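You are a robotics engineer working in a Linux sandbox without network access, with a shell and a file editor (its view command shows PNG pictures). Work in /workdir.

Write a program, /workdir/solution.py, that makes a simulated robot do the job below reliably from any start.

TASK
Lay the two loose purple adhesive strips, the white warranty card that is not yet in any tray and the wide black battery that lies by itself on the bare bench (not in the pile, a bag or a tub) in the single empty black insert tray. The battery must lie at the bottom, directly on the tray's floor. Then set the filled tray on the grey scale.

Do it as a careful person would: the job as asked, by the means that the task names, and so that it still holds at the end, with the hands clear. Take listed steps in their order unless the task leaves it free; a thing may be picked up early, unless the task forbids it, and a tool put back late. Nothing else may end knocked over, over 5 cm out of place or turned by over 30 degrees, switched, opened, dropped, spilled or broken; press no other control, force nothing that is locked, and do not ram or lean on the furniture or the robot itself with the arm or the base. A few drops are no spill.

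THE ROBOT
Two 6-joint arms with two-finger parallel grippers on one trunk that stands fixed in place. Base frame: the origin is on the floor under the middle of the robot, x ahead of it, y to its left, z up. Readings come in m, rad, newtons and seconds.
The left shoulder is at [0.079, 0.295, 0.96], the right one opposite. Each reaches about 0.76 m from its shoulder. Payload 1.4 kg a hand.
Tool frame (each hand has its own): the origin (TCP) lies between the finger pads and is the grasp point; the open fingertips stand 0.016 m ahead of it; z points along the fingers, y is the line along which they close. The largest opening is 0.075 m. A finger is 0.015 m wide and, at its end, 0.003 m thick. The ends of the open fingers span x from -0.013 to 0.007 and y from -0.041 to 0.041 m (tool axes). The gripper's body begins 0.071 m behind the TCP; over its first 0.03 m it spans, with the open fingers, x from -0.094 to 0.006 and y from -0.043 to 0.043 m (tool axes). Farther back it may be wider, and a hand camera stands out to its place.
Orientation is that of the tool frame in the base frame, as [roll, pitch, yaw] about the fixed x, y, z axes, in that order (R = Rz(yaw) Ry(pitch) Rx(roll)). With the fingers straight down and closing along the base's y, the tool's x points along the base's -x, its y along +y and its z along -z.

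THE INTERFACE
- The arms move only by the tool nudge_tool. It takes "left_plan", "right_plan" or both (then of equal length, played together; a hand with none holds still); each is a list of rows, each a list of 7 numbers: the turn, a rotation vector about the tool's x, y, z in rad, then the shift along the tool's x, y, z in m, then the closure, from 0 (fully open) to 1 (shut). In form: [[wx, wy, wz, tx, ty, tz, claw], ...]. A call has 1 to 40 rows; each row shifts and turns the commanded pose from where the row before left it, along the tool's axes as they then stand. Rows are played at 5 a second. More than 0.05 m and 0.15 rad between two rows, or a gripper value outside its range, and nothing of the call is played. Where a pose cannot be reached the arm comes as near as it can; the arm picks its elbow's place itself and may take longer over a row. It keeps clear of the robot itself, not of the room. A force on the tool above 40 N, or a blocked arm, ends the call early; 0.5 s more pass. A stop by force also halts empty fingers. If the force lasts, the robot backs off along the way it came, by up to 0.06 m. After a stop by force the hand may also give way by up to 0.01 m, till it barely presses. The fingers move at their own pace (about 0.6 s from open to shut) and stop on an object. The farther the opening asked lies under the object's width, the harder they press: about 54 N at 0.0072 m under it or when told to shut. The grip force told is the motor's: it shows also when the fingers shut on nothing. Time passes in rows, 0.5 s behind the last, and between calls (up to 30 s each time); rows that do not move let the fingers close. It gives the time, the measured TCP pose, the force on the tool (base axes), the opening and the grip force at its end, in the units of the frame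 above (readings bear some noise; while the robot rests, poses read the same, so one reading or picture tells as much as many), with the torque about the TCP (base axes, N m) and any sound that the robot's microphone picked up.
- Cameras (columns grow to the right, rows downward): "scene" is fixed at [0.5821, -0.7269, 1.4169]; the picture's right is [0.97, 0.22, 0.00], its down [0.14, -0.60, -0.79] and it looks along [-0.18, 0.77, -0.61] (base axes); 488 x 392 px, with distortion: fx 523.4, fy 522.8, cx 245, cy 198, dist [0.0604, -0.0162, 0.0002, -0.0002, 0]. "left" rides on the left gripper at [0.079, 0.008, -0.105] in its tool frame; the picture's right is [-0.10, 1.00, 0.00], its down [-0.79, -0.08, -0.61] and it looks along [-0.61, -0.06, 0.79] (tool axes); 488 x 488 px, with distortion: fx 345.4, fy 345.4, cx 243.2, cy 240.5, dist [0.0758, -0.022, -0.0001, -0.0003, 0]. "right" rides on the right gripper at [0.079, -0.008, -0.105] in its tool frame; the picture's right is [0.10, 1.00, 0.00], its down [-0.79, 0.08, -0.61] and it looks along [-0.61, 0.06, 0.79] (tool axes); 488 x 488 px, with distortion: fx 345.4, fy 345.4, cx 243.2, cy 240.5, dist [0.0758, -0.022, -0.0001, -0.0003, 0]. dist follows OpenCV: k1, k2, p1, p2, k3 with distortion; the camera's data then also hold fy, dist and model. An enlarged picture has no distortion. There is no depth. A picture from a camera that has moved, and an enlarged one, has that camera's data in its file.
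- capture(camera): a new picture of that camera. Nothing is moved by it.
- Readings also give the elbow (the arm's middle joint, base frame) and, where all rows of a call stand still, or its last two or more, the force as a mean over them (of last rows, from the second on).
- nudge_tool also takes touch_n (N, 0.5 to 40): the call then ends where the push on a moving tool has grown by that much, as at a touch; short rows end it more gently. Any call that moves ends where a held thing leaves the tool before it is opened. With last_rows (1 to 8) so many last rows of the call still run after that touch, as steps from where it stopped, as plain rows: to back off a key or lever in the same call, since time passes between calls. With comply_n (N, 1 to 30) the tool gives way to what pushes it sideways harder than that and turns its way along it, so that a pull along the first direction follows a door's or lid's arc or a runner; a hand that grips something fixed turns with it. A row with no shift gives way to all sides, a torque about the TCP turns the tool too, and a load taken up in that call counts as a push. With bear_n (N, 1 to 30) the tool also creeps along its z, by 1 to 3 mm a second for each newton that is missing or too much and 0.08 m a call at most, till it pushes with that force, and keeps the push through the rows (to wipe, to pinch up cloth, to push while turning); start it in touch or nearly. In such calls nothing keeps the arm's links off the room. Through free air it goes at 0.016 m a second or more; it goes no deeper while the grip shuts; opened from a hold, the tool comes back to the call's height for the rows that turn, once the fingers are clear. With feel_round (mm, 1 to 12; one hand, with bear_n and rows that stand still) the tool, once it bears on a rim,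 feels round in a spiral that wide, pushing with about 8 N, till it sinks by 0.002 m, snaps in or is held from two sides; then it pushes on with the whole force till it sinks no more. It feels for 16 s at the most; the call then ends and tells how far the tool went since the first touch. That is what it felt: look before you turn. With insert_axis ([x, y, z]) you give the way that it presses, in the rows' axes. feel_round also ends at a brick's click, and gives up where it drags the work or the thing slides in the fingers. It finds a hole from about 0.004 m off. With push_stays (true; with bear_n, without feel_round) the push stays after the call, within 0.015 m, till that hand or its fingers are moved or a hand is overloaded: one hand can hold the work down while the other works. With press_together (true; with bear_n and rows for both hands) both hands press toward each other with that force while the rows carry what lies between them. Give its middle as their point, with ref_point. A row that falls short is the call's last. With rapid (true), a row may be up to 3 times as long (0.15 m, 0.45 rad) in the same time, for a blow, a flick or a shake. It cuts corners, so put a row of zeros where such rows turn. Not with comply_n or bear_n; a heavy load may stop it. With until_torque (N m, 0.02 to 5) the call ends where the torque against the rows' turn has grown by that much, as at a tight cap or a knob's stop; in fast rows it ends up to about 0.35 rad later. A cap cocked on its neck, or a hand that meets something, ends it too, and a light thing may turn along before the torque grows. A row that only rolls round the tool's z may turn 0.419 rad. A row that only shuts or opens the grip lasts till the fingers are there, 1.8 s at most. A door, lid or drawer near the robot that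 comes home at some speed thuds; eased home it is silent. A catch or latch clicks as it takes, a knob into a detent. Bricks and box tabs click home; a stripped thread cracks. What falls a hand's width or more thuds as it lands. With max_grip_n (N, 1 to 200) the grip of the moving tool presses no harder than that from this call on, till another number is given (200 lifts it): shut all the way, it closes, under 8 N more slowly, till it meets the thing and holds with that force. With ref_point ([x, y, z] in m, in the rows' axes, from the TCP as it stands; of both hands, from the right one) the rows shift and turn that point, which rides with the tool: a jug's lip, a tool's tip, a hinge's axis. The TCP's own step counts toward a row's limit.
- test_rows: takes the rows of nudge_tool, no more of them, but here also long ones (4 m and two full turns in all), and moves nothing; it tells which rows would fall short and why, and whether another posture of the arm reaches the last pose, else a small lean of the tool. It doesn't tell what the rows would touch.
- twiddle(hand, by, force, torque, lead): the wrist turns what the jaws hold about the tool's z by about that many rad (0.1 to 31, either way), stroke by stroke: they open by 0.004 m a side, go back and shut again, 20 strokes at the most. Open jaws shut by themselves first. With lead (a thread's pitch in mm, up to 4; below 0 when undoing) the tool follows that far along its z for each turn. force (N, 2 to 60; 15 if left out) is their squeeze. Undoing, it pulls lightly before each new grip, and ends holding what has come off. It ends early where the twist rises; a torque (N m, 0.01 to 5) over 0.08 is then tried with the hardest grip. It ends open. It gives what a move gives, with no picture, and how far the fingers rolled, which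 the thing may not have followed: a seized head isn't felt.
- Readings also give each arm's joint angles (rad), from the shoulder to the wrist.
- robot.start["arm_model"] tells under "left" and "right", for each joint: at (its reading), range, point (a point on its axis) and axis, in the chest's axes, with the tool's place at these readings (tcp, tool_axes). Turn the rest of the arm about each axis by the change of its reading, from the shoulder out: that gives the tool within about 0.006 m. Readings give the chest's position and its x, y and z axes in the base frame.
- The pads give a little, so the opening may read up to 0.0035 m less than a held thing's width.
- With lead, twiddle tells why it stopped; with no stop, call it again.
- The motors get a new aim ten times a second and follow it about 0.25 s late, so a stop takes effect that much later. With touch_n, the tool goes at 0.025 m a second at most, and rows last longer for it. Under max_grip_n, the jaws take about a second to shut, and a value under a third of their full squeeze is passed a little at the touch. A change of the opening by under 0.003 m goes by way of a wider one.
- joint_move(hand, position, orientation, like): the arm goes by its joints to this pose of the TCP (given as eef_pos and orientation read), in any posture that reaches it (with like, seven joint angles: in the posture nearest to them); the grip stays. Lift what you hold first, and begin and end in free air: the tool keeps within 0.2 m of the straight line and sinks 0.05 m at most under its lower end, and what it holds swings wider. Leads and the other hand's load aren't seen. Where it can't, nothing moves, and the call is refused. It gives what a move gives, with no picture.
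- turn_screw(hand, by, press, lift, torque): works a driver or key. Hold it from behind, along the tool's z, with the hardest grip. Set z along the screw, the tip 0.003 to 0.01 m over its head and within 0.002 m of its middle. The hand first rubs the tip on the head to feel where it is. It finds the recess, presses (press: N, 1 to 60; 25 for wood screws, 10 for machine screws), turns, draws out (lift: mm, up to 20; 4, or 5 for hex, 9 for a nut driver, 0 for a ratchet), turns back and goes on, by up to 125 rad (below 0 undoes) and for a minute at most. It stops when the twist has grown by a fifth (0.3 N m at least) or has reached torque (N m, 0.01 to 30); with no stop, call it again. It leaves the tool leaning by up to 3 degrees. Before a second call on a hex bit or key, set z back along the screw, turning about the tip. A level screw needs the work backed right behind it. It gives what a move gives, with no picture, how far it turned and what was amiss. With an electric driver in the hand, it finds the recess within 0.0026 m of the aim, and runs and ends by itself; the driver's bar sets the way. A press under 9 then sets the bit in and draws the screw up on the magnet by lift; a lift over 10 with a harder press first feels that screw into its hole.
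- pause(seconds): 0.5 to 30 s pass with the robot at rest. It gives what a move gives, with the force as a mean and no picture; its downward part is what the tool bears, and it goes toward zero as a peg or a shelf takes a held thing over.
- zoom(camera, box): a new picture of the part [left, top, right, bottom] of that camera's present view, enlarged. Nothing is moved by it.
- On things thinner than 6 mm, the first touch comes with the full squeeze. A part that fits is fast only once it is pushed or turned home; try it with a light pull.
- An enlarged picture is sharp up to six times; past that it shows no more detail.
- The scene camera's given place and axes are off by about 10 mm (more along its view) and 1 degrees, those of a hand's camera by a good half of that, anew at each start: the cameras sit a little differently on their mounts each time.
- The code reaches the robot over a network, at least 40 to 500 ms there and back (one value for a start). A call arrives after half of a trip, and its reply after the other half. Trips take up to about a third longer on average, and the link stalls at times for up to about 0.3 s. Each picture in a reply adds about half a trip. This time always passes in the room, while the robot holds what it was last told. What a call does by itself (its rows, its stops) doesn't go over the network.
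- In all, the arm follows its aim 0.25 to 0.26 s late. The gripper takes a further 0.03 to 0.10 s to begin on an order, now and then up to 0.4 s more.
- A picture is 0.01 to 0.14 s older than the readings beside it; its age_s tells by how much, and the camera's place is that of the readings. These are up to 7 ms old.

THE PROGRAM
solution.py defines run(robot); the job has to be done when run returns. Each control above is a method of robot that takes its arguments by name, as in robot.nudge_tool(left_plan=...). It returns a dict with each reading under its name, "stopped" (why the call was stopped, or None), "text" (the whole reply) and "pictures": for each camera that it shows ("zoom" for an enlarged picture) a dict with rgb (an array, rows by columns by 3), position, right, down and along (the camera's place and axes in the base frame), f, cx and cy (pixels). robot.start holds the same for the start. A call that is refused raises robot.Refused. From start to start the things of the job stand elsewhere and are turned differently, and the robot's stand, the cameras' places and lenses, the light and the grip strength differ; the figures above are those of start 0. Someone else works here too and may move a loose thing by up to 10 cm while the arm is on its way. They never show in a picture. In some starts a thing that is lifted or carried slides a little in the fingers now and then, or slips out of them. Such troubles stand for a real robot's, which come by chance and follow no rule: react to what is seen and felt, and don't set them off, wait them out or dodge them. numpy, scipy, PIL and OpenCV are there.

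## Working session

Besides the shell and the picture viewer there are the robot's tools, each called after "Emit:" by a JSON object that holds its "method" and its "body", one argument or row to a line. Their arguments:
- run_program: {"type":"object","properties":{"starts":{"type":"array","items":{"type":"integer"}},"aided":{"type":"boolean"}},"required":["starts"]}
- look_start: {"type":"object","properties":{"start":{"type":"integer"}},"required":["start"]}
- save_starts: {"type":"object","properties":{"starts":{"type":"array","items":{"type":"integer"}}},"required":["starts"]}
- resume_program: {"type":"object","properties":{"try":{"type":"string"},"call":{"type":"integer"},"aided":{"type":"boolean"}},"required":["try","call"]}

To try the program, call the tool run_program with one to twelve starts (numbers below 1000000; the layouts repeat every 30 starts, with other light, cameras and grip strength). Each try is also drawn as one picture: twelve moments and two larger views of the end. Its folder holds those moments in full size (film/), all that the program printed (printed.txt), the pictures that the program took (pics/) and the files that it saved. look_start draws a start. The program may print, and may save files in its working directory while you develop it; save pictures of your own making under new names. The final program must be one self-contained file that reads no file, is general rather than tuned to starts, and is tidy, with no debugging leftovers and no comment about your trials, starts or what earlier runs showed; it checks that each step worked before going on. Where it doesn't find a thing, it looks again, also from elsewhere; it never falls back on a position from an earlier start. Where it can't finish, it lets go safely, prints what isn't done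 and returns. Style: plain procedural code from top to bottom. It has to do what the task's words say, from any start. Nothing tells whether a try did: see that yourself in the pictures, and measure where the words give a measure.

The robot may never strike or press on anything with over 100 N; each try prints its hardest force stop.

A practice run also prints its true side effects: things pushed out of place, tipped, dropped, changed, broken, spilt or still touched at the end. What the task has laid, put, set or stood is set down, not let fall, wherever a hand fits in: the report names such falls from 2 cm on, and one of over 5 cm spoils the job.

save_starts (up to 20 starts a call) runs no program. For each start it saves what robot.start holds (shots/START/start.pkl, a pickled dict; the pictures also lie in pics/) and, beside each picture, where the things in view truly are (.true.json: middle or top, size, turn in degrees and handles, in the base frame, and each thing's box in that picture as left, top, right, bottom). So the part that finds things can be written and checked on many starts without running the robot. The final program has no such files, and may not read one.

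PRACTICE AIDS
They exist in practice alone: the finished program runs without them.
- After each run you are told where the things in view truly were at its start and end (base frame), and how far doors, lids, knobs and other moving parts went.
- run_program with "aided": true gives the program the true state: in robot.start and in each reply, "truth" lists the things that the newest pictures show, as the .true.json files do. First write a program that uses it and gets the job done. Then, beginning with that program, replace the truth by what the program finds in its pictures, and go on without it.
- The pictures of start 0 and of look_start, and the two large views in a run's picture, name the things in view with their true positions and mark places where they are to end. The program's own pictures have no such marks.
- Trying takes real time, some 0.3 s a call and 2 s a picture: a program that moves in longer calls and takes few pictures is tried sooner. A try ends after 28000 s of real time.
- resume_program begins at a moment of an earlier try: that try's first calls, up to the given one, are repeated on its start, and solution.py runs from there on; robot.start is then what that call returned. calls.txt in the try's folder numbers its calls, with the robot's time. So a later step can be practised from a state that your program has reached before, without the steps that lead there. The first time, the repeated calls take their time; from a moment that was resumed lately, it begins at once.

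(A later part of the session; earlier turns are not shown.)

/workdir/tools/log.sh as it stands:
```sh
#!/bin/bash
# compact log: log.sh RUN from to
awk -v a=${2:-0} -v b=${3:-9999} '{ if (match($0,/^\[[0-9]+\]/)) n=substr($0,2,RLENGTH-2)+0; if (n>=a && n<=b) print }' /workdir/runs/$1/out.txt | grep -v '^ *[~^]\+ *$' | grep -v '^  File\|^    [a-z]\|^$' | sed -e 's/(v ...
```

Emit:
{"method": "run_program", "body": {
  "starts": [30,41,36,38,42,43,44,45,46,47,48,49],
  "aided": true
}}

```text
start 30: the program ran to its end; ended at 483 s after 247 calls; force stops 0; side effects: none; picture: runs/041_start30/film.png
truly, at the start (base frame, m): wide battery middle [0.481, -0.057, 0.762], turned -45.0 degrees; insert top [0.359, 0.079, 0.762], turned -45.0 degrees; adhesive strip middle [0.534, 0.11, 0.76], its own corners [[0.503, 0.104, 0.76], [0.522, 0.08, 0.76], [0.565, 0.116, 0.76], [0.546, 0.139, 0.76]], 100% lying open; adhesive strip middle [0.569, 0.081, 0.76], its own corners [[0.54, 0.07, 0.76], [0.562, 0.05, 0.76], [0.599, 0.093, 0.76], [0.576, 0.112, 0.76]], 100% lying open; warranty card middle [0.488, 0.163, 0.76], its own corners [[0.44, 0.156, 0.76], [0.489, 0.114, 0.76], [0.536, 0.17, 0.76], [0.487, 0.211, 0.76]], 100% lying open; insert tray middle [0.361, 0.078, 0.767], turned -45.0 degrees; check scale middle [0.574, -0.218, 0.769], turned -52.0 degrees; check scale tare button middle [0.557, -0.297, 0.779], slid to -0.0 (shut 0.0, open 0.002); returns tub middle [0.661, 0.011, 0.785], turned -45.0 degrees; phone battery middle [0.645, 0.027, 0.765], turned 45.0 degrees; phone battery middle [0.677, -0.006, 0.765], turned 46.0 degrees; phone battery middle [0.566, 0.37, 0.821], turned -173.0 degrees; phone battery middle [0.568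, 0.37, 0.816], turned -170.0 degrees; phone battery middle [0.567, 0.366, 0.807], turned -165.0 degrees; phone battery middle [0.569, 0.369, 0.812], turned -169.0 degrees; phone battery middle [0.571, 0.367, 0.803], turned -164.0 degrees
truly, at the end (base frame, m): wide battery middle [0.562, -0.225, 0.782], turned -21.0 degrees; insert top [0.566, -0.226, 0.78], turned -22.0 degrees; adhesive strip middle [0.585, -0.233, 0.785], its own corners [[0.562, -0.254, 0.785], [0.59, -0.264, 0.785], [0.609, -0.211, 0.785], [0.581, -0.201, 0.785]], 100% lying open; adhesive strip middle [0.555, -0.224, 0.785], its own corners [[0.531, -0.245, 0.785], [0.559, -0.255, 0.785], [0.578, -0.202, 0.785], [0.55, -0.192, 0.785]], 100% lying open; warranty card middle [0.568, -0.226, 0.785], its own corners [[0.547, -0.182, 0.785], [0.522, -0.241, 0.785], [0.589, -0.269, 0.784], [0.613, -0.21, 0.784]], 100% lying open; insert tray middle [0.567, -0.227, 0.785], turned -22.0 degrees; check scale middle [0.574, -0.218, 0.769], turned -52.0 degrees; phone battery middle [0.566, 0.37, 0.821], turned -173.0 degrees; phone battery middle [0.573, 0.403, 0.825], turned -89.0 degrees; phone battery middle [0.568, 0.37, 0.816], turned -170.0 degrees; phone battery middle [0.569, 0.369, 0.812], turned -169.0 degrees; phone battery middle [0.567, 0.366, 0.807], turned -165.0 degrees; phone battery middle [0.571, 0.367, 0.803], turned -164.0 degrees; phone battery middle [0.571, 0.367, 0.798], turned -163.0 degrees; phone battery middle [0.571, 0.363, 0.794], turned -156.0 degrees; phone battery middle [0.571, 0.361, 0.789], turned -157.0 degrees
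truly, parts that move: check scale tare button slides from 0 (shut) to 2 (open) mm: -0 at the start, -0 to -0 on the way, -0 at the end
The filled tray stands on the scale.

start 41: the program ran to its end; ended at 439 s after 262 calls; force stops 0; side effects: none; picture: runs/041_start41/film.png
truly, at the start (base frame, m): wide battery middle [0.516, -0.092, 0.762], turned -45.0 degrees; insert top [0.395, 0.044, 0.762], turned -45.0 degrees; adhesive strip middle [0.569, 0.074, 0.76], its own corners [[0.538, 0.068, 0.76], [0.557, 0.045, 0.76], [0.6, 0.08, 0.76], [0.582, 0.104, 0.76]], 100% lying open; adhesive strip middle [0.605, 0.046, 0.76], its own corners [[0.575, 0.035, 0.76], [0.598, 0.015, 0.76], [0.634, 0.057, 0.76], [0.612, 0.077, 0.76]], 100% lying open; warranty card middle [0.523, 0.127, 0.76], its own corners [[0.476, 0.12, 0.76], [0.525, 0.079, 0.76], [0.571, 0.134, 0.76], [0.522, 0.175, 0.76]], 100% lying open; insert tray middle [0.396, 0.042, 0.767], turned -45.0 degrees; check scale middle [0.651, -0.332, 0.769], turned 78.0 degrees; phone battery middle [0.68, -0.008, 0.765], turned 45.0 degrees; returns tub middle [0.697, -0.025, 0.785], turned -45.0 degrees; phone battery middle [0.601, 0.334, 0.821], turned -173.0 degrees; phone battery middle [0.604, 0.335, 0.816], turned -170.0 degrees; phone battery middle [0.603, 0.33, 0.807], turned -165.0 degrees; phone battery middle [0.604, 0.334, 0.812], turned -169.0 degrees; phone battery middle [0.606, 0.332, 0.803], turned -164.0 degrees; phone battery middle [0.606, 0.327, 0.794], turned -156.0 degrees; phone battery middle [0.607, 0.332, 0.798], turned -163.0 degrees
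truly, at the end (base frame, m): wide battery middle [0.649, -0.331, 0.782], turned -47.0 degrees; insert top [0.651, -0.332, 0.78], turned -47.0 degrees; adhesive strip middle [0.632, -0.318, 0.785], its own corners [[0.602, -0.327, 0.785], [0.623, -0.348, 0.785], [0.662, -0.308, 0.785], [0.641, -0.287, 0.785]], 100% lying open; adhesive strip middle [0.658, -0.342, 0.785], its own corners [[0.627, -0.351, 0.785], [0.648, -0.373, 0.785], [0.688, -0.333, 0.785], [0.667, -0.312, 0.785]], 100% lying open; warranty card middle [0.645, -0.33, 0.784], its own corners [[0.644, -0.282, 0.784], [0.597, -0.326, 0.784], [0.646, -0.379, 0.784], [0.693, -0.335, 0.784]], 100% lying open; insert tray middle [0.652, -0.333, 0.785], turned -47.0 degrees; check scale middle [0.651, -0.332, 0.769], turned 78.0 degrees; phone battery middle [0.601, 0.334, 0.821], turned -173.0 degrees; phone battery middle [0.604, 0.335, 0.816], turned -170.0 degrees; phone battery middle [0.604, 0.334, 0.812], turned -169.0 degrees; phone battery middle [0.603, 0.33, 0.807], turned -165.0 degrees; phone battery middle [0.606, 0.332, 0.803], turned -164.0 degrees; phone battery middle [0.607, 0.332, 0.798], turned -163.0 degrees; phone battery middle [0.606, 0.327, 0.794], turned -156.0 degrees; phone battery middle [0.607, 0.326, 0.789], turned -157.0 degrees; phone battery middle [0.607, 0.324, 0.785], turned -157.0 degrees
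truly, parts that move: check scale tare button slides from 0 (shut) to 2 (open) mm: -0 at the start, -0 to -0 on the way, -0 at the end
The filled tray stands on the scale.

start 36: the program ran to its end; ended at 422 s after 274 calls; force stops 0; side effects: none; picture: runs/041_start36/film.png
truly, at the start (base frame, m): wide battery middle [0.445, -0.021, 0.762], turned -45.0 degrees; insert top [0.324, 0.115, 0.762], turned -45.0 degrees; adhesive strip middle [0.499, 0.145, 0.76], its own corners [[0.467, 0.139, 0.76], [0.486, 0.116, 0.76], [0.53, 0.151, 0.76], [0.511, 0.174, 0.76]], 100% lying open; adhesive strip middle [0.534, 0.117, 0.76], its own corners [[0.504, 0.105, 0.76], [0.527, 0.086, 0.76], [0.564, 0.128, 0.76], [0.541, 0.148, 0.76]], 100% lying open; warranty card middle [0.453, 0.198, 0.76], its own corners [[0.405, 0.191, 0.76], [0.454, 0.15, 0.76], [0.5, 0.205, 0.76], [0.451, 0.246, 0.76]], 100% lying open; insert tray middle [0.325, 0.113, 0.767], turned -45.0 degrees; check scale middle [0.542, -0.192, 0.769], turned 23.0 degrees; phone battery middle [0.531, 0.405, 0.821], turned -173.0 degrees; check scale tare button middle [0.614, -0.229, 0.779], slid to -0.0 (shut 0.0, open 0.002); phone battery middle [0.533, 0.406, 0.816], turned -170.0 degrees; phone battery middle [0.532, 0.401, 0.807], turned -165.0 degrees; phone battery middle [0.533, 0.405, 0.812], turned -169.0 degrees; phone battery middle [0.536, 0.403, 0.803], turned -164.0 degrees; phone battery middle [0.535, 0.398, 0.794], turned -156.0 degrees; phone battery middle [0.536, 0.402, 0.798], turned -163.0 degrees; phone battery middle [0.536, 0.396, 0.789], turned -157.0 degrees
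truly, at the end (base frame, m): wide battery middle [0.553, -0.192, 0.782], turned -115.0 degrees; insert top [0.555, -0.187, 0.78], turned -115.0 degrees; adhesive strip middle [0.539, -0.199, 0.785], its own corners [[0.52, -0.174, 0.785], [0.508, -0.202, 0.785], [0.559, -0.224, 0.785], [0.571, -0.197, 0.785]], 100% lying open; adhesive strip middle [0.552, -0.168, 0.788], its own corners [[0.531, -0.143, 0.785], [0.52, -0.17, 0.79], [0.572, -0.192, 0.791], [0.583, -0.165, 0.785]], 100% lying open; warranty card middle [0.545, -0.186, 0.785], its own corners [[0.589, -0.165, 0.784], [0.53, -0.14, 0.785], [0.502, -0.206, 0.784], [0.56, -0.232, 0.785]], 100% lying open; insert tray middle [0.555, -0.189, 0.785], turned -115.0 degrees; check scale middle [0.542, -0.192, 0.769], turned 23.0 degrees; phone battery middle [0.531, 0.405, 0.821], turned -173.0 degrees; phone battery middle [0.537, 0.438, 0.825], turned -89.0 degrees; phone battery middle [0.533, 0.406, 0.816], turned -170.0 degrees; phone battery middle [0.533, 0.405, 0.812], turned -169.0 degrees; phone battery middle [0.532, 0.401, 0.807], turned -165.0 degrees; phone battery middle [0.536, 0.403, 0.803], turned -164.0 degrees; phone battery middle [0.536, 0.402, 0.798], turned -163.0 degrees; phone battery middle [0.535, 0.398, 0.794], turned -156.0 degrees; phone battery middle [0.536, 0.396, 0.789], turned -157.0 degrees
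truly, parts that move: check scale tare button slides from 0 (shut) to 2 (open) mm: -0 at the start, -0 to -0 on the way, -0 at the end
The filled tray stands on the scale.

start 38: the program ran to its end; ended at 447 s after 234 calls; force stops 0; side effects: none; picture: runs/041_start38/film.png
truly, at the start (base frame, m): wide battery middle [0.481, -0.057, 0.762], turned -45.0 degrees; insert top [0.359, 0.079, 0.762], turned -45.0 degrees; adhesive strip middle [0.534, 0.11, 0.76], its own corners [[0.503, 0.104, 0.76], [0.522, 0.08, 0.76], [0.565, 0.116, 0.76], [0.546, 0.139, 0.76]], 100% lying open; adhesive strip middle [0.569, 0.081, 0.76], its own corners [[0.54, 0.07, 0.76], [0.562, 0.05, 0.76], [0.599, 0.093, 0.76], [0.576, 0.112, 0.76]], 100% lying open; warranty card middle [0.488, 0.163, 0.76], its own corners [[0.44, 0.156, 0.76], [0.489, 0.114, 0.76], [0.536, 0.17, 0.76], [0.487, 0.211, 0.76]], 100% lying open; insert tray middle [0.361, 0.078, 0.767], turned -45.0 degrees; check scale middle [0.617, -0.272, 0.769], turned -14.0 degrees; phone battery middle [0.566, 0.37, 0.821], turned -173.0 degrees; phone battery middle [0.568, 0.37, 0.816], turned -170.0 degrees; phone battery middle [0.567, 0.366, 0.807], turned -165.0 degrees; phone battery middle [0.569, 0.369, 0.812], turned -169.0 degrees; phone battery middle [0.571, 0.367, 0.803], turned -164.0 degrees; phone battery middle [0.571, 0.363, 0.794], turned -156.0 degrees; phone battery middle [0.571, 0.367, 0.798], turned -163.0 degrees; phone battery middle [0.571, 0.361, 0.789], turned -157.0 degrees; phone battery middle [0.571, 0.359, 0.785], turned -157.0 degrees
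truly, at the end (base frame, m): wide battery middle [0.626, -0.282, 0.782], turned 13.0 degrees; insert top [0.626, -0.283, 0.78], turned 13.0 degrees; adhesive strip middle [0.645, -0.28, 0.786], its own corners [[0.636, -0.31, 0.788], [0.665, -0.304, 0.786], [0.654, -0.25, 0.788], [0.625, -0.255, 0.784]], 100% lying open; adhesive strip middle [0.607, -0.288, 0.785], its own corners [[0.599, -0.318, 0.785], [0.629, -0.311, 0.785], [0.616, -0.257, 0.785], [0.586, -0.264, 0.785]], 100% lying open; warranty card middle [0.625, -0.284, 0.785], its own corners [[0.585, -0.258, 0.784], [0.594, -0.321, 0.784], [0.665, -0.311, 0.784], [0.656, -0.248, 0.784]], 100% lying open; insert tray middle [0.628, -0.283, 0.785], turned 13.0 degrees; check scale middle [0.617, -0.272, 0.769], turned -13.0 degrees; front filled anti-static bag middle [0.237, 0.634, 0.764]; phone battery middle [0.566, 0.37, 0.821], turned -173.0 degrees; phone battery middle [0.573, 0.403, 0.825], turned -89.0 degrees; phone battery middle [0.568, 0.37, 0.816], turned -170.0 degrees; phone battery middle [0.569, 0.369, 0.812], turned -169.0 degrees; phone battery middle [0.567, 0.366, 0.807], turned -165.0 degrees; phone battery middle [0.571, 0.367, 0.803], turned -164.0 degrees; phone battery middle [0.571, 0.367, 0.798], turned -163.0 degrees; phone battery middle [0.571, 0.363, 0.794], turned -156.0 degrees
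truly, parts that move: check scale tare button slides from 0 (shut) to 2 (open) mm: -0 at the start, -0 to -0 on the way, -0 at the end
The filled tray stands on the scale.

start 42: the program ran to its end; ended at 452 s after 262 calls; force stops 0; side effects: none; picture: runs/041_start42/film.png
truly, at the start (base frame, m): wide battery middle [0.481, 0.014, 0.762], turned -45.0 degrees; insert top [0.359, 0.15, 0.762], turned -45.0 degrees; adhesive strip middle [0.534, 0.181, 0.76], its own corners [[0.503, 0.175, 0.76], [0.521, 0.151, 0.76], [0.565, 0.187, 0.76], [0.546, 0.21, 0.76]], 100% lying open; adhesive strip middle [0.569, 0.152, 0.76], its own corners [[0.539, 0.141, 0.76], [0.562, 0.121, 0.76], [0.599, 0.164, 0.76], [0.576, 0.183, 0.76]], 100% lying open; warranty card middle [0.488, 0.234, 0.76], its own corners [[0.44, 0.227, 0.76], [0.489, 0.185, 0.76], [0.535, 0.241, 0.76], [0.486, 0.282, 0.76]], 100% lying open; insert tray middle [0.361, 0.149, 0.767], turned -45.0 degrees; check scale middle [0.583, -0.173, 0.769], turned 76.0 degrees; check scale tare button middle [0.657, -0.138, 0.779], slid to -0.0 (shut 0.0, open 0.002); returns tub middle [0.661, 0.082, 0.785], turned -45.0 degrees; phone battery middle [0.645, 0.098, 0.765], turned 45.0 degrees; phone battery middle [0.566, 0.441, 0.821], turned -173.0 degrees; phone battery middle [0.568, 0.441, 0.816], turned -170.0 degrees; phone battery middle [0.567, 0.437, 0.807], turned -165.0 degrees; phone battery middle [0.569, 0.44, 0.812], turned -169.0 degrees; phone battery middle [0.571, 0.438, 0.803], turned -164.0 degrees; phone battery middle [0.57, 0.434, 0.794], turned -156.0 degrees
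truly, at the end (base frame, m): wide battery middle [0.593, -0.165, 0.782], turned -87.0 degrees; insert top [0.594, -0.161, 0.78], turned -88.0 degrees; adhesive strip middle [0.594, -0.182, 0.785], its own corners [[0.565, -0.168, 0.785], [0.566, -0.198, 0.785], [0.622, -0.196, 0.785], [0.621, -0.166, 0.785]], 100% lying open; adhesive strip middle [0.59, -0.145, 0.785], its own corners [[0.561, -0.133, 0.785], [0.564, -0.162, 0.785], [0.62, -0.158, 0.785], [0.617, -0.128, 0.785]], 100% lying open; warranty card middle [0.593, -0.165, 0.785], its own corners [[0.624, -0.128, 0.784], [0.56, -0.13, 0.784], [0.561, -0.201, 0.784], [0.625, -0.2, 0.784]], 100% lying open; insert tray middle [0.595, -0.163, 0.785], turned -88.0 degrees; check scale middle [0.583, -0.173, 0.769], turned 76.0 degrees
truly, parts that move: check scale tare button slides from 0 (shut) to 2 (open) mm: -0 at the start, -0 to -0 on the way, -0 at the end; long-cell contact arm turns from 0 (shut) to 108 (open) degrees: 108 at the start, 108 to 108 on the way, 108 at the end
The filled tray stands on the scale.

start 43: the program ran to its end; ended at 481 s after 307 calls; force stops 0; side effects: none; picture: runs/041_start43/film.png
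truly, at the start (base frame, m): wide battery middle [0.445, -0.021, 0.762], turned -45.0 degrees; insert top [0.324, 0.115, 0.762], turned -45.0 degrees; adhesive strip middle [0.498, 0.145, 0.76], its own corners [[0.467, 0.139, 0.76], [0.486, 0.116, 0.76], [0.53, 0.151, 0.76], [0.511, 0.174, 0.76]], 100% lying open; adhesive strip middle [0.534, 0.117, 0.76], its own corners [[0.504, 0.106, 0.76], [0.527, 0.086, 0.76], [0.564, 0.128, 0.76], [0.541, 0.148, 0.76]], 100% lying open; warranty card middle [0.452, 0.198, 0.76], its own corners [[0.405, 0.191, 0.76], [0.454, 0.15, 0.76], [0.5, 0.205, 0.76], [0.451, 0.246, 0.76]], 100% lying open; insert tray middle [0.325, 0.113, 0.767], turned -45.0 degrees; check scale middle [0.634, -0.225, 0.769], turned -132.0 degrees; check scale tare button middle [0.553, -0.221, 0.779], slid to -0.0 (shut 0.0, open 0.002); phone battery middle [0.531, 0.405, 0.821], turned -173.0 degrees; phone battery middle [0.533, 0.406, 0.816], turned -170.0 degrees; phone battery middle [0.532, 0.401, 0.807], turned -165.0 degrees; phone battery middle [0.533, 0.405, 0.812], turned -169.0 degrees; phone battery middle [0.536, 0.403, 0.803], turned -164.0 degrees; phone battery middle [0.535, 0.398, 0.794], turned -156.0 degrees; phone battery middle [0.61, 0.062, 0.765], turned 45.0 degrees; phone battery middle [0.536, 0.403, 0.798], turned -163.0 degrees
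truly, at the end (base frame, m): wide battery middle [0.631, -0.213, 0.782], turned -75.0 degrees; insert top [0.632, -0.212, 0.78], turned -75.0 degrees; adhesive strip middle [0.635, -0.231, 0.785], its own corners [[0.605, -0.223, 0.785], [0.612, -0.252, 0.785], [0.666, -0.24, 0.785], [0.659, -0.21, 0.785]], 100% lying open; adhesive strip middle [0.627, -0.201, 0.785], its own corners [[0.596, -0.193, 0.785], [0.604, -0.223, 0.785], [0.658, -0.209, 0.785], [0.651, -0.18, 0.785]], 100% lying open; warranty card middle [0.63, -0.215, 0.784], its own corners [[0.653, -0.173, 0.784], [0.591, -0.188, 0.784], [0.607, -0.258, 0.784], [0.67, -0.243, 0.784]], 100% lying open; insert tray middle [0.633, -0.214, 0.785], turned -75.0 degrees; check scale middle [0.634, -0.225, 0.769], turned -132.0 degrees; check scale tare button middle [0.553, -0.221, 0.779], slid to -0.0 (shut 0.0, open 0.002)
truly, parts that move: check scale tare button slides from 0 (shut) to 2 (open) mm: -0 at the start, -0 to -0 on the way, -0 at the end; long-cell contact arm turns from 0 (shut) to 108 (open) degrees: 108 at the start, 108 to 108 on the way, 108 at the end; short-cell contact arm turns from 0 (shut) to 108 (open) degrees: 108 at the start, 108 to 108 on the way, 108 at the end
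The filled tray stands on the scale.

start 44: the program ran to its end; ended at 480 s after 293 calls; force stops 0; side effects: none; picture: runs/041_start44/film.png
truly, at the start (base frame, m): wide battery middle [0.516, -0.092, 0.762], turned -45.0 degrees; insert top [0.395, 0.044, 0.762], turned -45.0 degrees; adhesive strip middle [0.569, 0.074, 0.76], its own corners [[0.538, 0.068, 0.76], [0.557, 0.045, 0.76], [0.6, 0.08, 0.76], [0.582, 0.104, 0.76]], 100% lying open; adhesive strip middle [0.605, 0.046, 0.76], its own corners [[0.575, 0.035, 0.76], [0.598, 0.015, 0.76], [0.634, 0.057, 0.76], [0.612, 0.077, 0.76]], 100% lying open; warranty card middle [0.523, 0.127, 0.76], its own corners [[0.476, 0.12, 0.76], [0.525, 0.079, 0.76], [0.571, 0.134, 0.76], [0.522, 0.175, 0.76]], 100% lying open; insert tray middle [0.396, 0.042, 0.767], turned -45.0 degrees; check scale middle [0.687, -0.343, 0.769], turned 121.0 degrees; phone battery middle [0.601, 0.334, 0.821], turned -173.0 degrees; phone battery middle [0.603, 0.33, 0.807], turned -165.0 degrees; phone battery middle [0.604, 0.335, 0.816], turned -170.0 degrees; phone battery middle [0.604, 0.334, 0.812], turned -169.0 degrees; phone battery middle [0.606, 0.324, 0.78], turned -154.0 degrees; phone battery middle [0.606, 0.322, 0.776], turned -151.0 degrees; phone battery middle [0.606, 0.322, 0.771], turned -150.0 degrees; phone battery middle [0.604, 0.329, 0.767], turned -147.0 degrees; phone battery middle [0.603, 0.331, 0.762], turned -145.0 degrees
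truly, at the end (base frame, m): wide battery middle [0.692, -0.336, 0.782], turned -32.0 degrees; insert top [0.694, -0.332, 0.78], turned -32.0 degrees; adhesive strip middle [0.682, -0.354, 0.789], its own corners [[0.654, -0.368, 0.793], [0.678, -0.385, 0.793], [0.711, -0.34, 0.786], [0.686, -0.323, 0.785]], 100% lying open; adhesive strip middle [0.712, -0.347, 0.787], its own corners [[0.682, -0.357, 0.79], [0.703, -0.378, 0.789], [0.742, -0.337, 0.785], [0.72, -0.317, 0.785]], 100% lying open; warranty card middle [0.69, -0.337, 0.785], its own corners [[0.703, -0.383, 0.784], [0.737, -0.33, 0.784], [0.677, -0.29, 0.784], [0.642, -0.344, 0.784]], 100% lying open; insert tray middle [0.695, -0.333, 0.785], turned -32.0 degrees; check scale middle [0.687, -0.343, 0.769], turned 121.0 degrees; phone battery middle [0.606, 0.324, 0.78], turned -154.0 degrees; phone battery middle [0.606, 0.322, 0.776], turned -151.0 degrees; phone battery middle [0.606, 0.322, 0.771], turned -150.0 degrees
truly, parts that move: check scale tare button slides from 0 (shut) to 2 (open) mm: -0 at the start, -0 to -0 on the way, -0 at the end; long-cell contact arm turns from 0 (shut) to 108 (open) degrees: 108 at the start, 108 to 108 on the way, 108 at the end
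The filled tray stands on the scale.

start 45: the program ran to its end; ended at 456 s after 256 calls; force stops 0; side effects: none; picture: runs/041_start45/film.png
truly, at the start (base frame, m): wide battery middle [0.445, -0.021, 0.762], turned -45.0 degrees; insert top [0.324, 0.115, 0.762], turned -45.0 degrees; adhesive strip middle [0.498, 0.145, 0.76], its own corners [[0.467, 0.139, 0.76], [0.486, 0.116, 0.76], [0.53, 0.151, 0.76], [0.511, 0.174, 0.76]], 100% lying open; adhesive strip middle [0.534, 0.117, 0.76], its own corners [[0.504, 0.106, 0.76], [0.527, 0.086, 0.76], [0.564, 0.128, 0.76], [0.541, 0.148, 0.76]], 100% lying open; warranty card middle [0.452, 0.198, 0.76], its own corners [[0.405, 0.191, 0.76], [0.454, 0.15, 0.76], [0.5, 0.205, 0.76], [0.451, 0.246, 0.76]], 100% lying open; insert tray middle [0.325, 0.113, 0.767], turned -45.0 degrees; check scale middle [0.593, -0.281, 0.769], turned 65.0 degrees; phone battery middle [0.61, 0.062, 0.765], turned 45.0 degrees; phone battery middle [0.531, 0.405, 0.821], turned -173.0 degrees; phone battery middle [0.533, 0.406, 0.816], turned -170.0 degrees; phone battery middle [0.532, 0.401, 0.807], turned -165.0 degrees; returns tub middle [0.626, 0.046, 0.785], turned -45.0 degrees; phone battery middle [0.533, 0.405, 0.812], turned -169.0 degrees; phone battery middle [0.536, 0.403, 0.803], turned -164.0 degrees; phone battery middle [0.535, 0.398, 0.794], turned -156.0 degrees; phone battery middle [0.536, 0.403, 0.798], turned -163.0 degrees
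truly, at the end (base frame, m): wide battery middle [0.626, -0.28, 0.782], turned -60.0 degrees; insert top [0.629, -0.278, 0.78], turned -60.0 degrees; adhesive strip middle [0.619, -0.264, 0.786], its own corners [[0.587, -0.265, 0.788], [0.601, -0.291, 0.788], [0.65, -0.264, 0.785], [0.636, -0.238, 0.784]], 100% lying open; adhesive strip middle [0.636, -0.295, 0.787], its own corners [[0.605, -0.295, 0.789], [0.619, -0.321, 0.789], [0.668, -0.294, 0.784], [0.653, -0.268, 0.784]], 100% lying open; warranty card middle [0.626, -0.278, 0.785], its own corners [[0.636, -0.231, 0.786], [0.58, -0.262, 0.784], [0.616, -0.325, 0.784], [0.671, -0.294, 0.786]], 100% lying open; insert tray middle [0.63, -0.279, 0.785], turned -60.0 degrees; check scale middle [0.637, -0.274, 0.769], turned 64.0 degrees; phone battery middle [0.531, 0.405, 0.821], turned -173.0 degrees; phone battery middle [0.537, 0.439, 0.825], turned -89.0 degrees; phone battery middle [0.533, 0.406, 0.816], turned -170.0 degrees; short battery middle [0.532, 0.456, 0.821], turned -81.0 degrees; phone battery middle [0.533, 0.405, 0.812], turned -169.0 degrees; phone battery middle [0.532, 0.401, 0.807], turned -165.0 degrees; phone battery middle [0.536, 0.403, 0.803], turned -164.0 degrees; phone battery middle [0.536, 0.403, 0.798], turned -163.0 degrees; phone battery middle [0.535, 0.398, 0.794], turned -156.0 degrees
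truly, parts that move: check scale tare button slides from 0 (shut) to 2 (open) mm: -0 at the start, -0 to -0 on the way, -0 at the end
The filled tray stands on the scale.

start 46: the program ran to its end; ended at 459 s after 260 calls; force stops 0; side effects: none; picture: runs/041_start46/film.png
truly, at the start (base frame, m): wide battery middle [0.481, -0.057, 0.762], turned -45.0 degrees; insert top [0.359, 0.079, 0.762], turned -45.0 degrees; adhesive strip middle [0.534, 0.11, 0.76], its own corners [[0.503, 0.104, 0.76], [0.522, 0.08, 0.76], [0.565, 0.116, 0.76], [0.546, 0.139, 0.76]], 100% lying open; adhesive strip middle [0.569, 0.081, 0.76], its own corners [[0.54, 0.07, 0.76], [0.562, 0.05, 0.76], [0.599, 0.093, 0.76], [0.576, 0.112, 0.76]], 100% lying open; warranty card middle [0.488, 0.163, 0.76], its own corners [[0.44, 0.156, 0.76], [0.489, 0.114, 0.76], [0.536, 0.17, 0.76], [0.487, 0.211, 0.76]], 100% lying open; insert tray middle [0.361, 0.078, 0.767], turned -45.0 degrees; check scale middle [0.66, -0.303, 0.769], turned -55.0 degrees; returns tub middle [0.661, 0.011, 0.785], turned -45.0 degrees; phone battery middle [0.645, 0.027, 0.765], turned 45.0 degrees; check scale tare button middle [0.638, -0.381, 0.779], slid to -0.0 (shut 0.0, open 0.002); phone battery middle [0.677, -0.006, 0.765], turned 46.0 degrees; rejects tub middle [0.76, -0.088, 0.785], turned -45.0 degrees
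truly, at the end (base frame, m): wide battery middle [0.652, -0.315, 0.782], turned -30.0 degrees; insert top [0.653, -0.314, 0.78], turned -31.0 degrees; adhesive strip middle [0.668, -0.327, 0.785], its own corners [[0.641, -0.343, 0.785], [0.667, -0.358, 0.785], [0.695, -0.31, 0.785], [0.669, -0.295, 0.785]], 100% lying open; adhesive strip middle [0.642, -0.309, 0.785], its own corners [[0.615, -0.325, 0.785], [0.64, -0.341, 0.785], [0.669, -0.293, 0.785], [0.644, -0.278, 0.785]], 100% lying open; warranty card middle [0.655, -0.317, 0.784], its own corners [[0.643, -0.27, 0.784], [0.607, -0.323, 0.784], [0.666, -0.364, 0.784], [0.702, -0.312, 0.784]], 100% lying open; insert tray middle [0.655, -0.315, 0.785], turned -31.0 degrees; check scale middle [0.66, -0.303, 0.769], turned -55.0 degrees; phone battery middle [0.571, 0.357, 0.776], turned -151.0 degrees; check scale tare button middle [0.638, -0.381, 0.779], slid to -0.0 (shut 0.0, open 0.002); black blister tray middle [0.712, 0.451, 0.953], turned -74.0 degrees
truly, parts that move: check scale tare button slides from 0 (shut) to 2 (open) mm: -0 at the start, -0 to -0 on the way, -0 at the end
The filled tray stands on the scale.

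start 47: the program ran to its end; ended at 446 s after 274 calls; force stops 0; side effects: none; picture: runs/041_start47/film.png
truly, at the start (base frame, m): wide battery middle [0.481, -0.057, 0.762], turned -45.0 degrees; insert top [0.359, 0.079, 0.762], turned -45.0 degrees; adhesive strip middle [0.534, 0.11, 0.76], its own corners [[0.503, 0.104, 0.76], [0.522, 0.08, 0.76], [0.565, 0.116, 0.76], [0.546, 0.139, 0.76]], 100% lying open; adhesive strip middle [0.569, 0.081, 0.76], its own corners [[0.54, 0.07, 0.76], [0.562, 0.05, 0.76], [0.599, 0.093, 0.76], [0.576, 0.112, 0.76]], 100% lying open; warranty card middle [0.488, 0.163, 0.76], its own corners [[0.44, 0.156, 0.76], [0.489, 0.114, 0.76], [0.536, 0.17, 0.76], [0.487, 0.211, 0.76]], 100% lying open; insert tray middle [0.361, 0.078, 0.767], turned -45.0 degrees; check scale middle [0.61, -0.285, 0.769], turned -104.0 degrees; check scale tare button middle [0.537, -0.32, 0.779], slid to -0.0 (shut 0.0, open 0.002); returns tub middle [0.661, 0.011, 0.785], turned -45.0 degrees; phone battery middle [0.645, 0.027, 0.765], turned 45.0 degrees; phone battery middle [0.566, 0.37, 0.821], turned -173.0 degrees; phone battery middle [0.568, 0.37, 0.816], turned -170.0 degrees; phone battery middle [0.677, -0.006, 0.765], turned 46.0 degrees; phone battery middle [0.567, 0.366, 0.807], turned -165.0 degrees; phone battery middle [0.569, 0.369, 0.812], turned -169.0 degrees; phone battery middle [0.571, 0.367, 0.803], turned -164.0 degrees
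truly, at the end (base frame, m): wide battery middle [0.664, -0.3, 0.782], turned -41.0 degrees; insert top [0.669, -0.303, 0.78], turned -41.0 degrees; adhesive strip middle [0.65, -0.29, 0.785], its own corners [[0.62, -0.301, 0.785], [0.642, -0.321, 0.785], [0.68, -0.28, 0.785], [0.658, -0.259, 0.785]], 100% lying open; adhesive strip middle [0.68, -0.312, 0.785], its own corners [[0.65, -0.325, 0.785], [0.674, -0.344, 0.785], [0.709, -0.3, 0.785], [0.685, -0.281, 0.785]], 100% lying open; warranty card middle [0.67, -0.306, 0.785], its own corners [[0.669, -0.258, 0.785], [0.622, -0.301, 0.785], [0.67, -0.354, 0.785], [0.717, -0.312, 0.785]], 100% lying open; insert tray middle [0.67, -0.305, 0.785], turned -41.0 degrees; check scale middle [0.679, -0.301, 0.769], turned -97.0 degrees; phone battery middle [0.566, 0.37, 0.821], turned -173.0 degrees; front filled anti-static bag middle [0.237, 0.634, 0.764]; phone battery middle [0.573, 0.403, 0.825], turned -89.0 degrees; phone battery middle [0.568, 0.37, 0.816], turned -170.0 degrees; phone battery middle [0.569, 0.369, 0.812], turned -169.0 degrees; phone battery middle [0.567, 0.366, 0.807], turned -165.0 degrees; phone battery middle [0.571, 0.367, 0.803], turned -164.0 degrees; phone battery middle [0.571, 0.367, 0.798], turned -163.0 degrees; phone battery middle [0.571, 0.363, 0.794], turned -156.0 degrees
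truly, parts that move: check scale tare button slides from 0 (shut) to 2 (open) mm: -0 at the start, -0 to -0 on the way, -0 at the end
The filled tray stands on the scale.

start 48: the program ran to its end; ended at 368 s after 239 calls; force stops 0; side effects: none; picture: runs/041_start48/film.png
truly, at the start (base frame, m): wide battery middle [0.481, -0.057, 0.762], turned -45.0 degrees; insert top [0.359, 0.079, 0.762], turned -45.0 degrees; adhesive strip middle [0.534, 0.11, 0.76], its own corners [[0.503, 0.104, 0.76], [0.522, 0.08, 0.76], [0.565, 0.116, 0.76], [0.546, 0.139, 0.76]], 100% lying open; adhesive strip middle [0.569, 0.081, 0.76], its own corners [[0.54, 0.07, 0.76], [0.562, 0.05, 0.76], [0.599, 0.093, 0.76], [0.576, 0.112, 0.76]], 100% lying open; warranty card middle [0.488, 0.163, 0.76], its own corners [[0.44, 0.156, 0.76], [0.489, 0.114, 0.76], [0.536, 0.17, 0.76], [0.487, 0.211, 0.76]], 100% lying open; insert tray middle [0.361, 0.078, 0.767], turned -45.0 degrees; check scale middle [0.653, -0.274, 0.769], turned 34.0 degrees; phone battery middle [0.566, 0.37, 0.821], turned -173.0 degrees; phone battery middle [0.568, 0.37, 0.816], turned -170.0 degrees; phone battery middle [0.567, 0.366, 0.807], turned -165.0 degrees; phone battery middle [0.569, 0.369, 0.812], turned -169.0 degrees; phone battery middle [0.571, 0.367, 0.803], turned -164.0 degrees; phone battery middle [0.571, 0.363, 0.794], turned -156.0 degrees; phone battery middle [0.571, 0.367, 0.798], turned -163.0 degrees; phone battery middle [0.571, 0.361, 0.789], turned -157.0 degrees; phone battery middle [0.571, 0.359, 0.785], turned -157.0 degrees
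truly, at the end (base frame, m): wide battery middle [0.663, -0.274, 0.782], turned -134.0 degrees; insert top [0.658, -0.279, 0.78], turned -135.0 degrees; adhesive strip middle [0.647, -0.281, 0.786], its own corners [[0.637, -0.251, 0.785], [0.616, -0.272, 0.785], [0.656, -0.311, 0.787], [0.677, -0.29, 0.786]], 100% lying open; adhesive strip middle [0.672, -0.257, 0.785], its own corners [[0.662, -0.227, 0.785], [0.641, -0.249, 0.785], [0.681, -0.288, 0.785], [0.702, -0.266, 0.785]], 100% lying open; warranty card middle [0.667, -0.262, 0.785], its own corners [[0.714, -0.253, 0.784], [0.663, -0.214, 0.784], [0.62, -0.271, 0.784], [0.67, -0.31, 0.785]], 100% lying open; insert tray middle [0.657, -0.28, 0.785], turned -135.0 degrees; check scale middle [0.653, -0.274, 0.769], turned 34.0 degrees; front filled anti-static bag middle [0.237, 0.634, 0.764]; short battery middle [0.567, 0.421, 0.821], turned -81.0 degrees; phone battery middle [0.566, 0.37, 0.821], turned -173.0 degrees; phone battery middle [0.573, 0.403, 0.825], turned -89.0 degrees; short battery middle [0.564, 0.419, 0.807], turned -75.0 degrees; phone battery middle [0.568, 0.37, 0.816], turned -170.0 degrees; phone battery middle [0.569, 0.369, 0.812], turned -169.0 degrees; phone battery middle [0.567, 0.366, 0.807], turned -165.0 degrees; phone battery middle [0.571, 0.367, 0.803], turned -164.0 degrees
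truly, parts that move: check scale tare button slides from 0 (shut) to 2 (open) mm: -0 at the start, -0 to -0 on the way, -0 at the end
The filled tray stands on the scale.

start 49: the program ran to its end; ended at 433 s after 238 calls; force stops 0; side effects: none; picture: runs/041_start49/film.png
truly, at the start (base frame, m): wide battery middle [0.481, 0.014, 0.762], turned -45.0 degrees; insert top [0.359, 0.15, 0.762], turned -45.0 degrees; adhesive strip middle [0.534, 0.181, 0.76], its own corners [[0.503, 0.175, 0.76], [0.521, 0.151, 0.76], [0.565, 0.187, 0.76], [0.546, 0.21, 0.76]], 100% lying open; adhesive strip middle [0.569, 0.152, 0.76], its own corners [[0.539, 0.141, 0.76], [0.562, 0.121, 0.76], [0.599, 0.164, 0.76], [0.576, 0.183, 0.76]], 100% lying open; warranty card middle [0.488, 0.234, 0.76], its own corners [[0.44, 0.227, 0.76], [0.489, 0.185, 0.76], [0.535, 0.241, 0.76], [0.486, 0.282, 0.76]], 100% lying open; insert tray middle [0.361, 0.149, 0.767], turned -45.0 degrees; check scale middle [0.631, -0.195, 0.769], turned 100.0 degrees; phone battery middle [0.566, 0.441, 0.821], turned -173.0 degrees; phone battery middle [0.567, 0.437, 0.807], turned -165.0 degrees; phone battery middle [0.568, 0.441, 0.816], turned -170.0 degrees; phone battery middle [0.569, 0.44, 0.812], turned -169.0 degrees; phone battery middle [0.645, 0.098, 0.765], turned 45.0 degrees; phone battery middle [0.571, 0.438, 0.803], turned -164.0 degrees; phone battery middle [0.57, 0.434, 0.794], turned -156.0 degrees; phone battery middle [0.571, 0.432, 0.789], turned -157.0 degrees; phone battery middle [0.571, 0.438, 0.798], turned -163.0 degrees
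truly, at the end (base frame, m): wide battery middle [0.62, -0.201, 0.782], turned -39.0 degrees; insert top [0.623, -0.203, 0.78], turned -40.0 degrees; adhesive strip middle [0.634, -0.213, 0.785], its own corners [[0.605, -0.226, 0.785], [0.629, -0.245, 0.785], [0.663, -0.2, 0.785], [0.639, -0.182, 0.785]], 100% lying open; adhesive strip middle [0.607, -0.194, 0.785], its own corners [[0.578, -0.206, 0.785], [0.601, -0.225, 0.785], [0.636, -0.181, 0.785], [0.613, -0.162, 0.785]], 100% lying open; warranty card middle [0.623, -0.203, 0.784], its own corners [[0.61, -0.157, 0.785], [0.575, -0.21, 0.784], [0.635, -0.25, 0.784], [0.671, -0.196, 0.784]], 100% lying open; insert tray middle [0.625, -0.204, 0.785], turned -40.0 degrees; check scale middle [0.631, -0.195, 0.769], turned 100.0 degrees; phone battery middle [0.566, 0.441, 0.821], turned -173.0 degrees; phone battery middle [0.568, 0.441, 0.816], turned -170.0 degrees; phone battery middle [0.569, 0.44, 0.812], turned -169.0 degrees; phone battery middle [0.567, 0.437, 0.807], turned -165.0 degrees; phone battery middle [0.571, 0.438, 0.803], turned -164.0 degrees; phone battery middle [0.571, 0.438, 0.798], turned -163.0 degrees; phone battery middle [0.57, 0.434, 0.794], turned -156.0 degrees; phone battery middle [0.571, 0.432, 0.789], turned -157.0 degrees; phone battery middle [0.571, 0.43, 0.785], turned -157.0 degrees
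truly, parts that move: check scale tare button slides from 0 (shut) to 2 (open) mm: -0 at the start, -0 to -0 on the way, -0 at the end
The filled tray stands on the scale.
```

```bash
cd /workdir && python tools/sum.py runs/041_*
```

```text
start30 B27 p.76 in1 C63 L p.81 in1 S100 in1 S137 in2 T200 MISS210 w.57 onT OK end247 | tilt 1/35 1/35 2/30 1/34 | 
start36 B27 p- in0 B36 p.80 in1 C74 p.82 in1 S111 re in1 S169 in2 T225 w.65 onT OK end274 | tilt 1/40 2/41 4/33 3/35 | battery 27->30 [-46,-52,0]
start38 B10 p.73 in1 C43 p.80 in1 S92 in1 S127 L in2 T185 L w.64 onT OK end234 | tilt 1/34 2/31 1/36 1/41 | 
start41 B15 p.72 in1 C48 p.79 in1 S93 re in1 S155 in2 T213 w.60 onT OK end262 | tilt 1/39 1/37 1/35 1/35 | 
start42 B10 p.78 in1 C41 p.78 in0 C76 p.77 in1 S108 in1 S140 in2 T209 w.55 onT OK end262 | tilt 2/39 2/37 4/29 3/29 | 
start43 B10 p.76 in1 C42 p.82 in1 S82 L in0 S119 in1 S155 in2 T207 MISS215 MISS221 MISS239 LOST239 LOST239 w.53 onF T257 w.49 onT OK end307 | tilt 1/39 1/43 2/39 2/39 | 
start44 B10 p.67 in1 C47 p.74 in1 S98 re SWEEP143 in1 S160 SWEEP195 in2 T235 w.50 onT OK end293 | tilt 2/38 2/37 1/33 2/32 | battery 147->158 [12,15,0]; card 147->158 [11,15,0]; tray 147->158 [13,17,0]
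start45 B19 p.81 in1 C54 L p.83 in1 S93 in1 S129 in2 T203 MISS219 w.50 onT OK end256 | tilt 3/31 2/35 5/29 5/33 | scale 186->189 [39,6,0]
start46 B10 p.71 in1 C46 p.80 in1 S81 in1 S115 re in1 S159 L in2 T211 MISS223 w.56 onT OK end260 | tilt 2/30 2/30 0/37 1/37 | 
start47 B27 p.74 in1 C66 L p.75 in1 S104 in1 S144 in2 T220 w.55 onT OK end274 | tilt 1/42 0/42 2/34 1/37 | scale 204->206 [69,-16,0]
start48 B10 p.74 in1 C42 L L p.68 in1 S82 L in1 S112 in2 T186 w.65 onT OK end239 | tilt 3/30 2/34 3/29 3/29 | 
start49 B10 p.70 in1 C41 p.83 in1 S83 L in1 S117 L in2 T182 w.57 onT OK end238 | tilt 2/37 2/40 2/31 3/36 | 
```

```bash
cd /workdir && tools/log.sh 041_start43 200 275 200 | grep -v "^ TRUTH\|^\s*$" | head -70; echo; tools/log.sh 041_start44 98 200 200 | head -70
```

```text
[201] < look (<scale .638,-.228 y137 s1.04 m1.00 v0.3>)) lean=[-2. -3.9] sag=8.9 h=106
[203] < look (<scale .638,-.227 y137 s1.04 m1.00 v0.4>)) lean=[-1.8 -3.6] sag=10.3 h=63
[203] < try_berth [.638,-.227,.760] 
[203] > find (right scale)
[205] < look (<scale .640,-.230 y136 s1.05 m1.00 v0.8>)) lean=[-0.5 -4.1] sag=2.9 h=133
[205] < find = <scale .640,-.230 y136 s1.05 m1.00 v0.8>) 
[205] > find (right tray)
[207] < look (<tray .333,.103 y133 s1.04 m0.87 v0.9>)) lean=[-1.1 -4.4] sag=-1.0 h=158
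[207] < find = <tray .333,.103 y133 s1.04 m0.87 v0.9>) 
[207] > take_tray (right 1 .751 .698)
[210] < look (<tray .330,.100 y134 s1.04 m1.00 v0.4>)) lean=[-2.2 -4.4] sag=1.6 h=56
[215] < go False MISS tip=[.276,.168,.054] Fz=2.2 w=.0282 g=0
[216] < look (<tray .330,.100 y134 s1.04 m1.00 v0.4>)) lean=[-2.1 -4.4] sag=1.6 h=54
[221] < go False MISS tip=[.275,.168,.054] Fz=1.6 w=.0282 g=0
[233] < touch_down None tip=[.275,.168,.053] Fz=2.1 w=.0282 g=0
[239] < go False MISS tip=[.275,.167,.052] Fz=2.1 w=.0000 g=38
[239] < grips False tip=[.275,.167,.052] Fz=2.1 w=.0000 g=38
[239] < take_tray = None 
[239] > set_down (right .018)
[239] < grips False tip=[.275,.167,.052] Fz=2.1 w=.0000 g=38
[243] < set_down = None 
[245] < look ()) lean=[-1.2 -4.2] sag=1.6 h=159
[245] < by_walls ([.330,.100,.760] .080) = <tray .334,.088 y132 s0.53 m0.00 v0.0> 
[245] < survey (<tray .334,.088 y132 s0.53 m0.00 v0.0> False) 
[245] > find (right tray)
[247] < look (<tray .331,.107 y133 s0.96 m0.83 v0.9>)) lean=[-0.2 -5.7] sag=-2.2 h=147
[247] < find = <tray .331,.107 y133 s0.96 m0.83 v0.9>) 
[247] > find (right scale)
[249] < look (<scale .640,-.229 y136 s1.08 m1.00 v0.9>)) lean=[-0.6 -4.3] sag=3.8 h=155
[249] < find = <scale .640,-.229 y136 s1.08 m1.00 v0.9>) 
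[249] < turning_place [.468,-.071,.760] 
[249] < plan_carry (-1 .750 .698 [.640,-.229,.760] .191) 
[251] < look (<scale .636,-.225 y136 s1.08 m1.00 v0.4>)) lean=[-0.8 -4.4] sag=4.4 h=99
[253] < look (<scale .639,-.221 y136 s1.08 m1.00 v0.5>)) lean=[-0.9 -4. ] sag=7.8 h=67
[253] < try_berth [.639,-.221,.760] 
[253] > find (right scale)
[255] < look (<scale .639,-.228 y136 s1.04 m1.00 v0.8>)) lean=[-0.5 -4.3] sag=2.4 h=135
[255] < find = <scale .639,-.228 y136 s1.04 m1.00 v0.8>) 
[255] > find (right tray)
[257] < look (<tray .334,.102 y133 s1.04 m0.91 v0.9>)) lean=[-1.3 -3.9] sag=-0.7 h=154
[257] < find = <tray .334,.102 y133 s1.04 m0.91 v0.9>) 
[257] > take_tray (right -1 .750 .698)
[261] < look (<tray .333,.105 y133 s1.04 m1.00 v0.6>)) lean=[-1.9 -5.5] sag=5.6 h=53
[266] < look (<tray .332,.105 y133 s1.04 m0.96 v0.5>)) lean=[-2. -5.4] sag=5.8 h=26
[269] < touch_down None tip=[.389,.038,.001] Fz=4.9 w=.0280 g=0

[98] < look (<strip .575,.071 y39 s1.02 m0.93 v1.0> <tray .400,.043 y134 s1.01 m0.83 v0.5> <strip .611,.041 y49 s1.01 m0.93 v1.0>)) lean=[ 0.1 -2.4] sag=2.7 h=164
[98] < find = <strip .575,.071 y39 s1.02 m0.93 v1.0>) 
[98] < tilt_for .559 
[98] > pick (left <strip .575,.071 y39 s1.02 m0.93 v1.0> .559 6)
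[101] < look (<strip .575,.073 y37 s1.02 m0.95 v1.0> <strip .610,.044 y48 s1.05 m0.93 v1.0>)) lean=[ 0.9 -1.8] sag=1.9 h=36
[107] < look (<strip .575,.073 y38 s1.02 m0.95 v1.0> <strip .610,.042 y48 s0.96 m0.89 v1.0>)) lean=[ 0.8 -2. ] sag=1.7 h=12
[112] < press_evenly None tip=[.571,.075,.001] Fz=6.3 w=.0749 g=0
[113] < look (<strip .574,.071 y37 s1.02 m0.93 v1.0>)) lean=[ 0.8 -2.3] sag=2.8 h=2
[122] < press_evenly None tip=[.574,.073,.001] Fz=6.2 w=.0749 g=0
[123] < look (<strip .573,.071 y38 s1.02 m0.86 v1.0>)) lean=[ 0.7 -2.2] sag=2.9 h=2
[123] < stand_by True 
[128] < left_behind False tip=[.573,.071,.036] Fz=-1.9 w=.0429 g=0
[128] < pick = True 
 TRUTH batt[.396,.042,.764] y-45 t0 stri[.567,.074,.804] stri[.605,.046,0.76] card[.395,.042,.767] tray[.396,.043,.767] y-45 t0
[128] > lay (left .559 -.017)
[131] < look (<tray .398,.040 y133 s1.05 m1.00 v0.5>)) lean=[-0.1 -1. ] sag=2.4 h=36
[134] < look (<tray .400,.042 y133 s1.05 m0.86 v0.3>)) lean=[-0.1 -1. ] sag=2.5 h=34
[140] < lay = None 
 TRUTH batt[.396,.042,.764] y-45 t0 stri[.379,.018,.772] stri[.605,.046,0.76] card[.395,.042,.767] tray[.396,.043,.767] y-45 t0
[140] > find (left tray)
[143] < look (<tray .397,.043 y133 s1.01 m0.84 v0.8>)) lean=[ 0.8 -1.4] sag=2.1 h=158
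[143] < find = <tray .397,.043 y133 s1.01 m0.84 v0.8>) 
[143] < overhang () = R 344 [-.009,.052,.010]
[143] > stroke (left [.351,-.012,.770] [.030,.028,-.000] .015 False)
[143] < tilt_for .140 
[147] < look (<tray .409,.033 y136 s1.01 m0.64 v0.5>)) lean=[-0.7 -3.8] sag=6.7 h=39
[156] < stroke = None 
 TRUTH batt[.408,.057,.764] y-41 t0 stri[.399,.042,0.77] stri[.605,.046,0.76] card[.406,.057,.767] tray[.409,0.06,.767] y-41 t0
[156] > find (left tray)
[158] < look (<tray .416,.059 y138 s0.99 m0.90 v0.7>)) lean=[ 1.1 -2.2] sag=3.3 h=149
[158] < find = <tray .416,.059 y138 s0.99 m0.90 v0.7>) 
[158] < count_inside (1 None) 
[158] > find (left strip)
[160] < look (<strip .611,.043 y48 s1.03 m0.95 v1.0> <tray .415,.064 y138 s1.02 m0.91 v0.5>)) lean=[ 0.8 -2.8] sag=0.0 h=159
[160] < find = <strip .611,.043 y48 s1.03 m0.95 v1.0>) 
[160] < tilt_for .698 
[160] > pick (left <strip .611,.043 y48 s1.03 m0.95 v1.0> .698 6)
[163] < look (<strip .611,.046 y47 s1.03 m0.95 v1.0>)) lean=[ 0.4 -1.4] sag=2.2 h=41
[169] < look (<strip .611,.044 y48 s1.03 m0.77 v1.0>)) lean=[ 0.6 -1.7] sag=1.8 h=11
[173] < press_evenly None tip=[.609,.046,.001] Fz=4.7 w=.0752 g=0
[174] < look (<strip .611,.043 y48 s1.03 m0.73 v1.0>)) lean=[ 1.1 -2.6] sag=3.3 h=2
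[174] < stand_by True 
[179] < left_behind False tip=[.613,.043,.038] Fz=-1.5 w=.0454 g=0
[179] < pick = True 
 TRUTH batt[.408,.057,.764] y-41 t0 stri[.399,.042,0.77] stri[.615,.039,.806] card[.406,.057,.767] tray[.409,0.06,.767] y-41 t0
[179] > lay (left .698 .017)
[183] < look (<tray .412,.057 y137 s0.99 m0.98 v0.6>)) lean=[ 0.4 -1.5] sag=3.7 h=37
[185] < look (<tray .413,.059 y137 s0.99 m0.97 v0.4>)) lean=[ 0.3 -1.4] sag=3.2 h=35
[192] < lay = None 
 TRUTH batt[.408,.057,.764] y-41 t0 stri[.393,0.04,.771] stri[.425,.042,.769] card[.405,.056,.767] tray[.408,0.06,.767] y-41 t0
[192] > find (left tray)
[195] < look (<tray .417,.054 y138 s1.05 m0.73 v0.9>)) lean=[ 0.6 -3.5] sag=1.6 h=158
[195] < find = <tray .417,.054 y138 s1.05 m0.73 v0.9>) 
[195] < overhang () = R 315 [.094,-.029,.010]
[195] > stroke (left [.353,.151,.770] [.028,-.025,-.000] .015 False)
[195] < tilt_for .140 
[198] < look (<tray .410,.059 y137 s1.05 m0.91 v0.4>)) lean=[ 1.8 -2.8] sag=0.4 h=30
```

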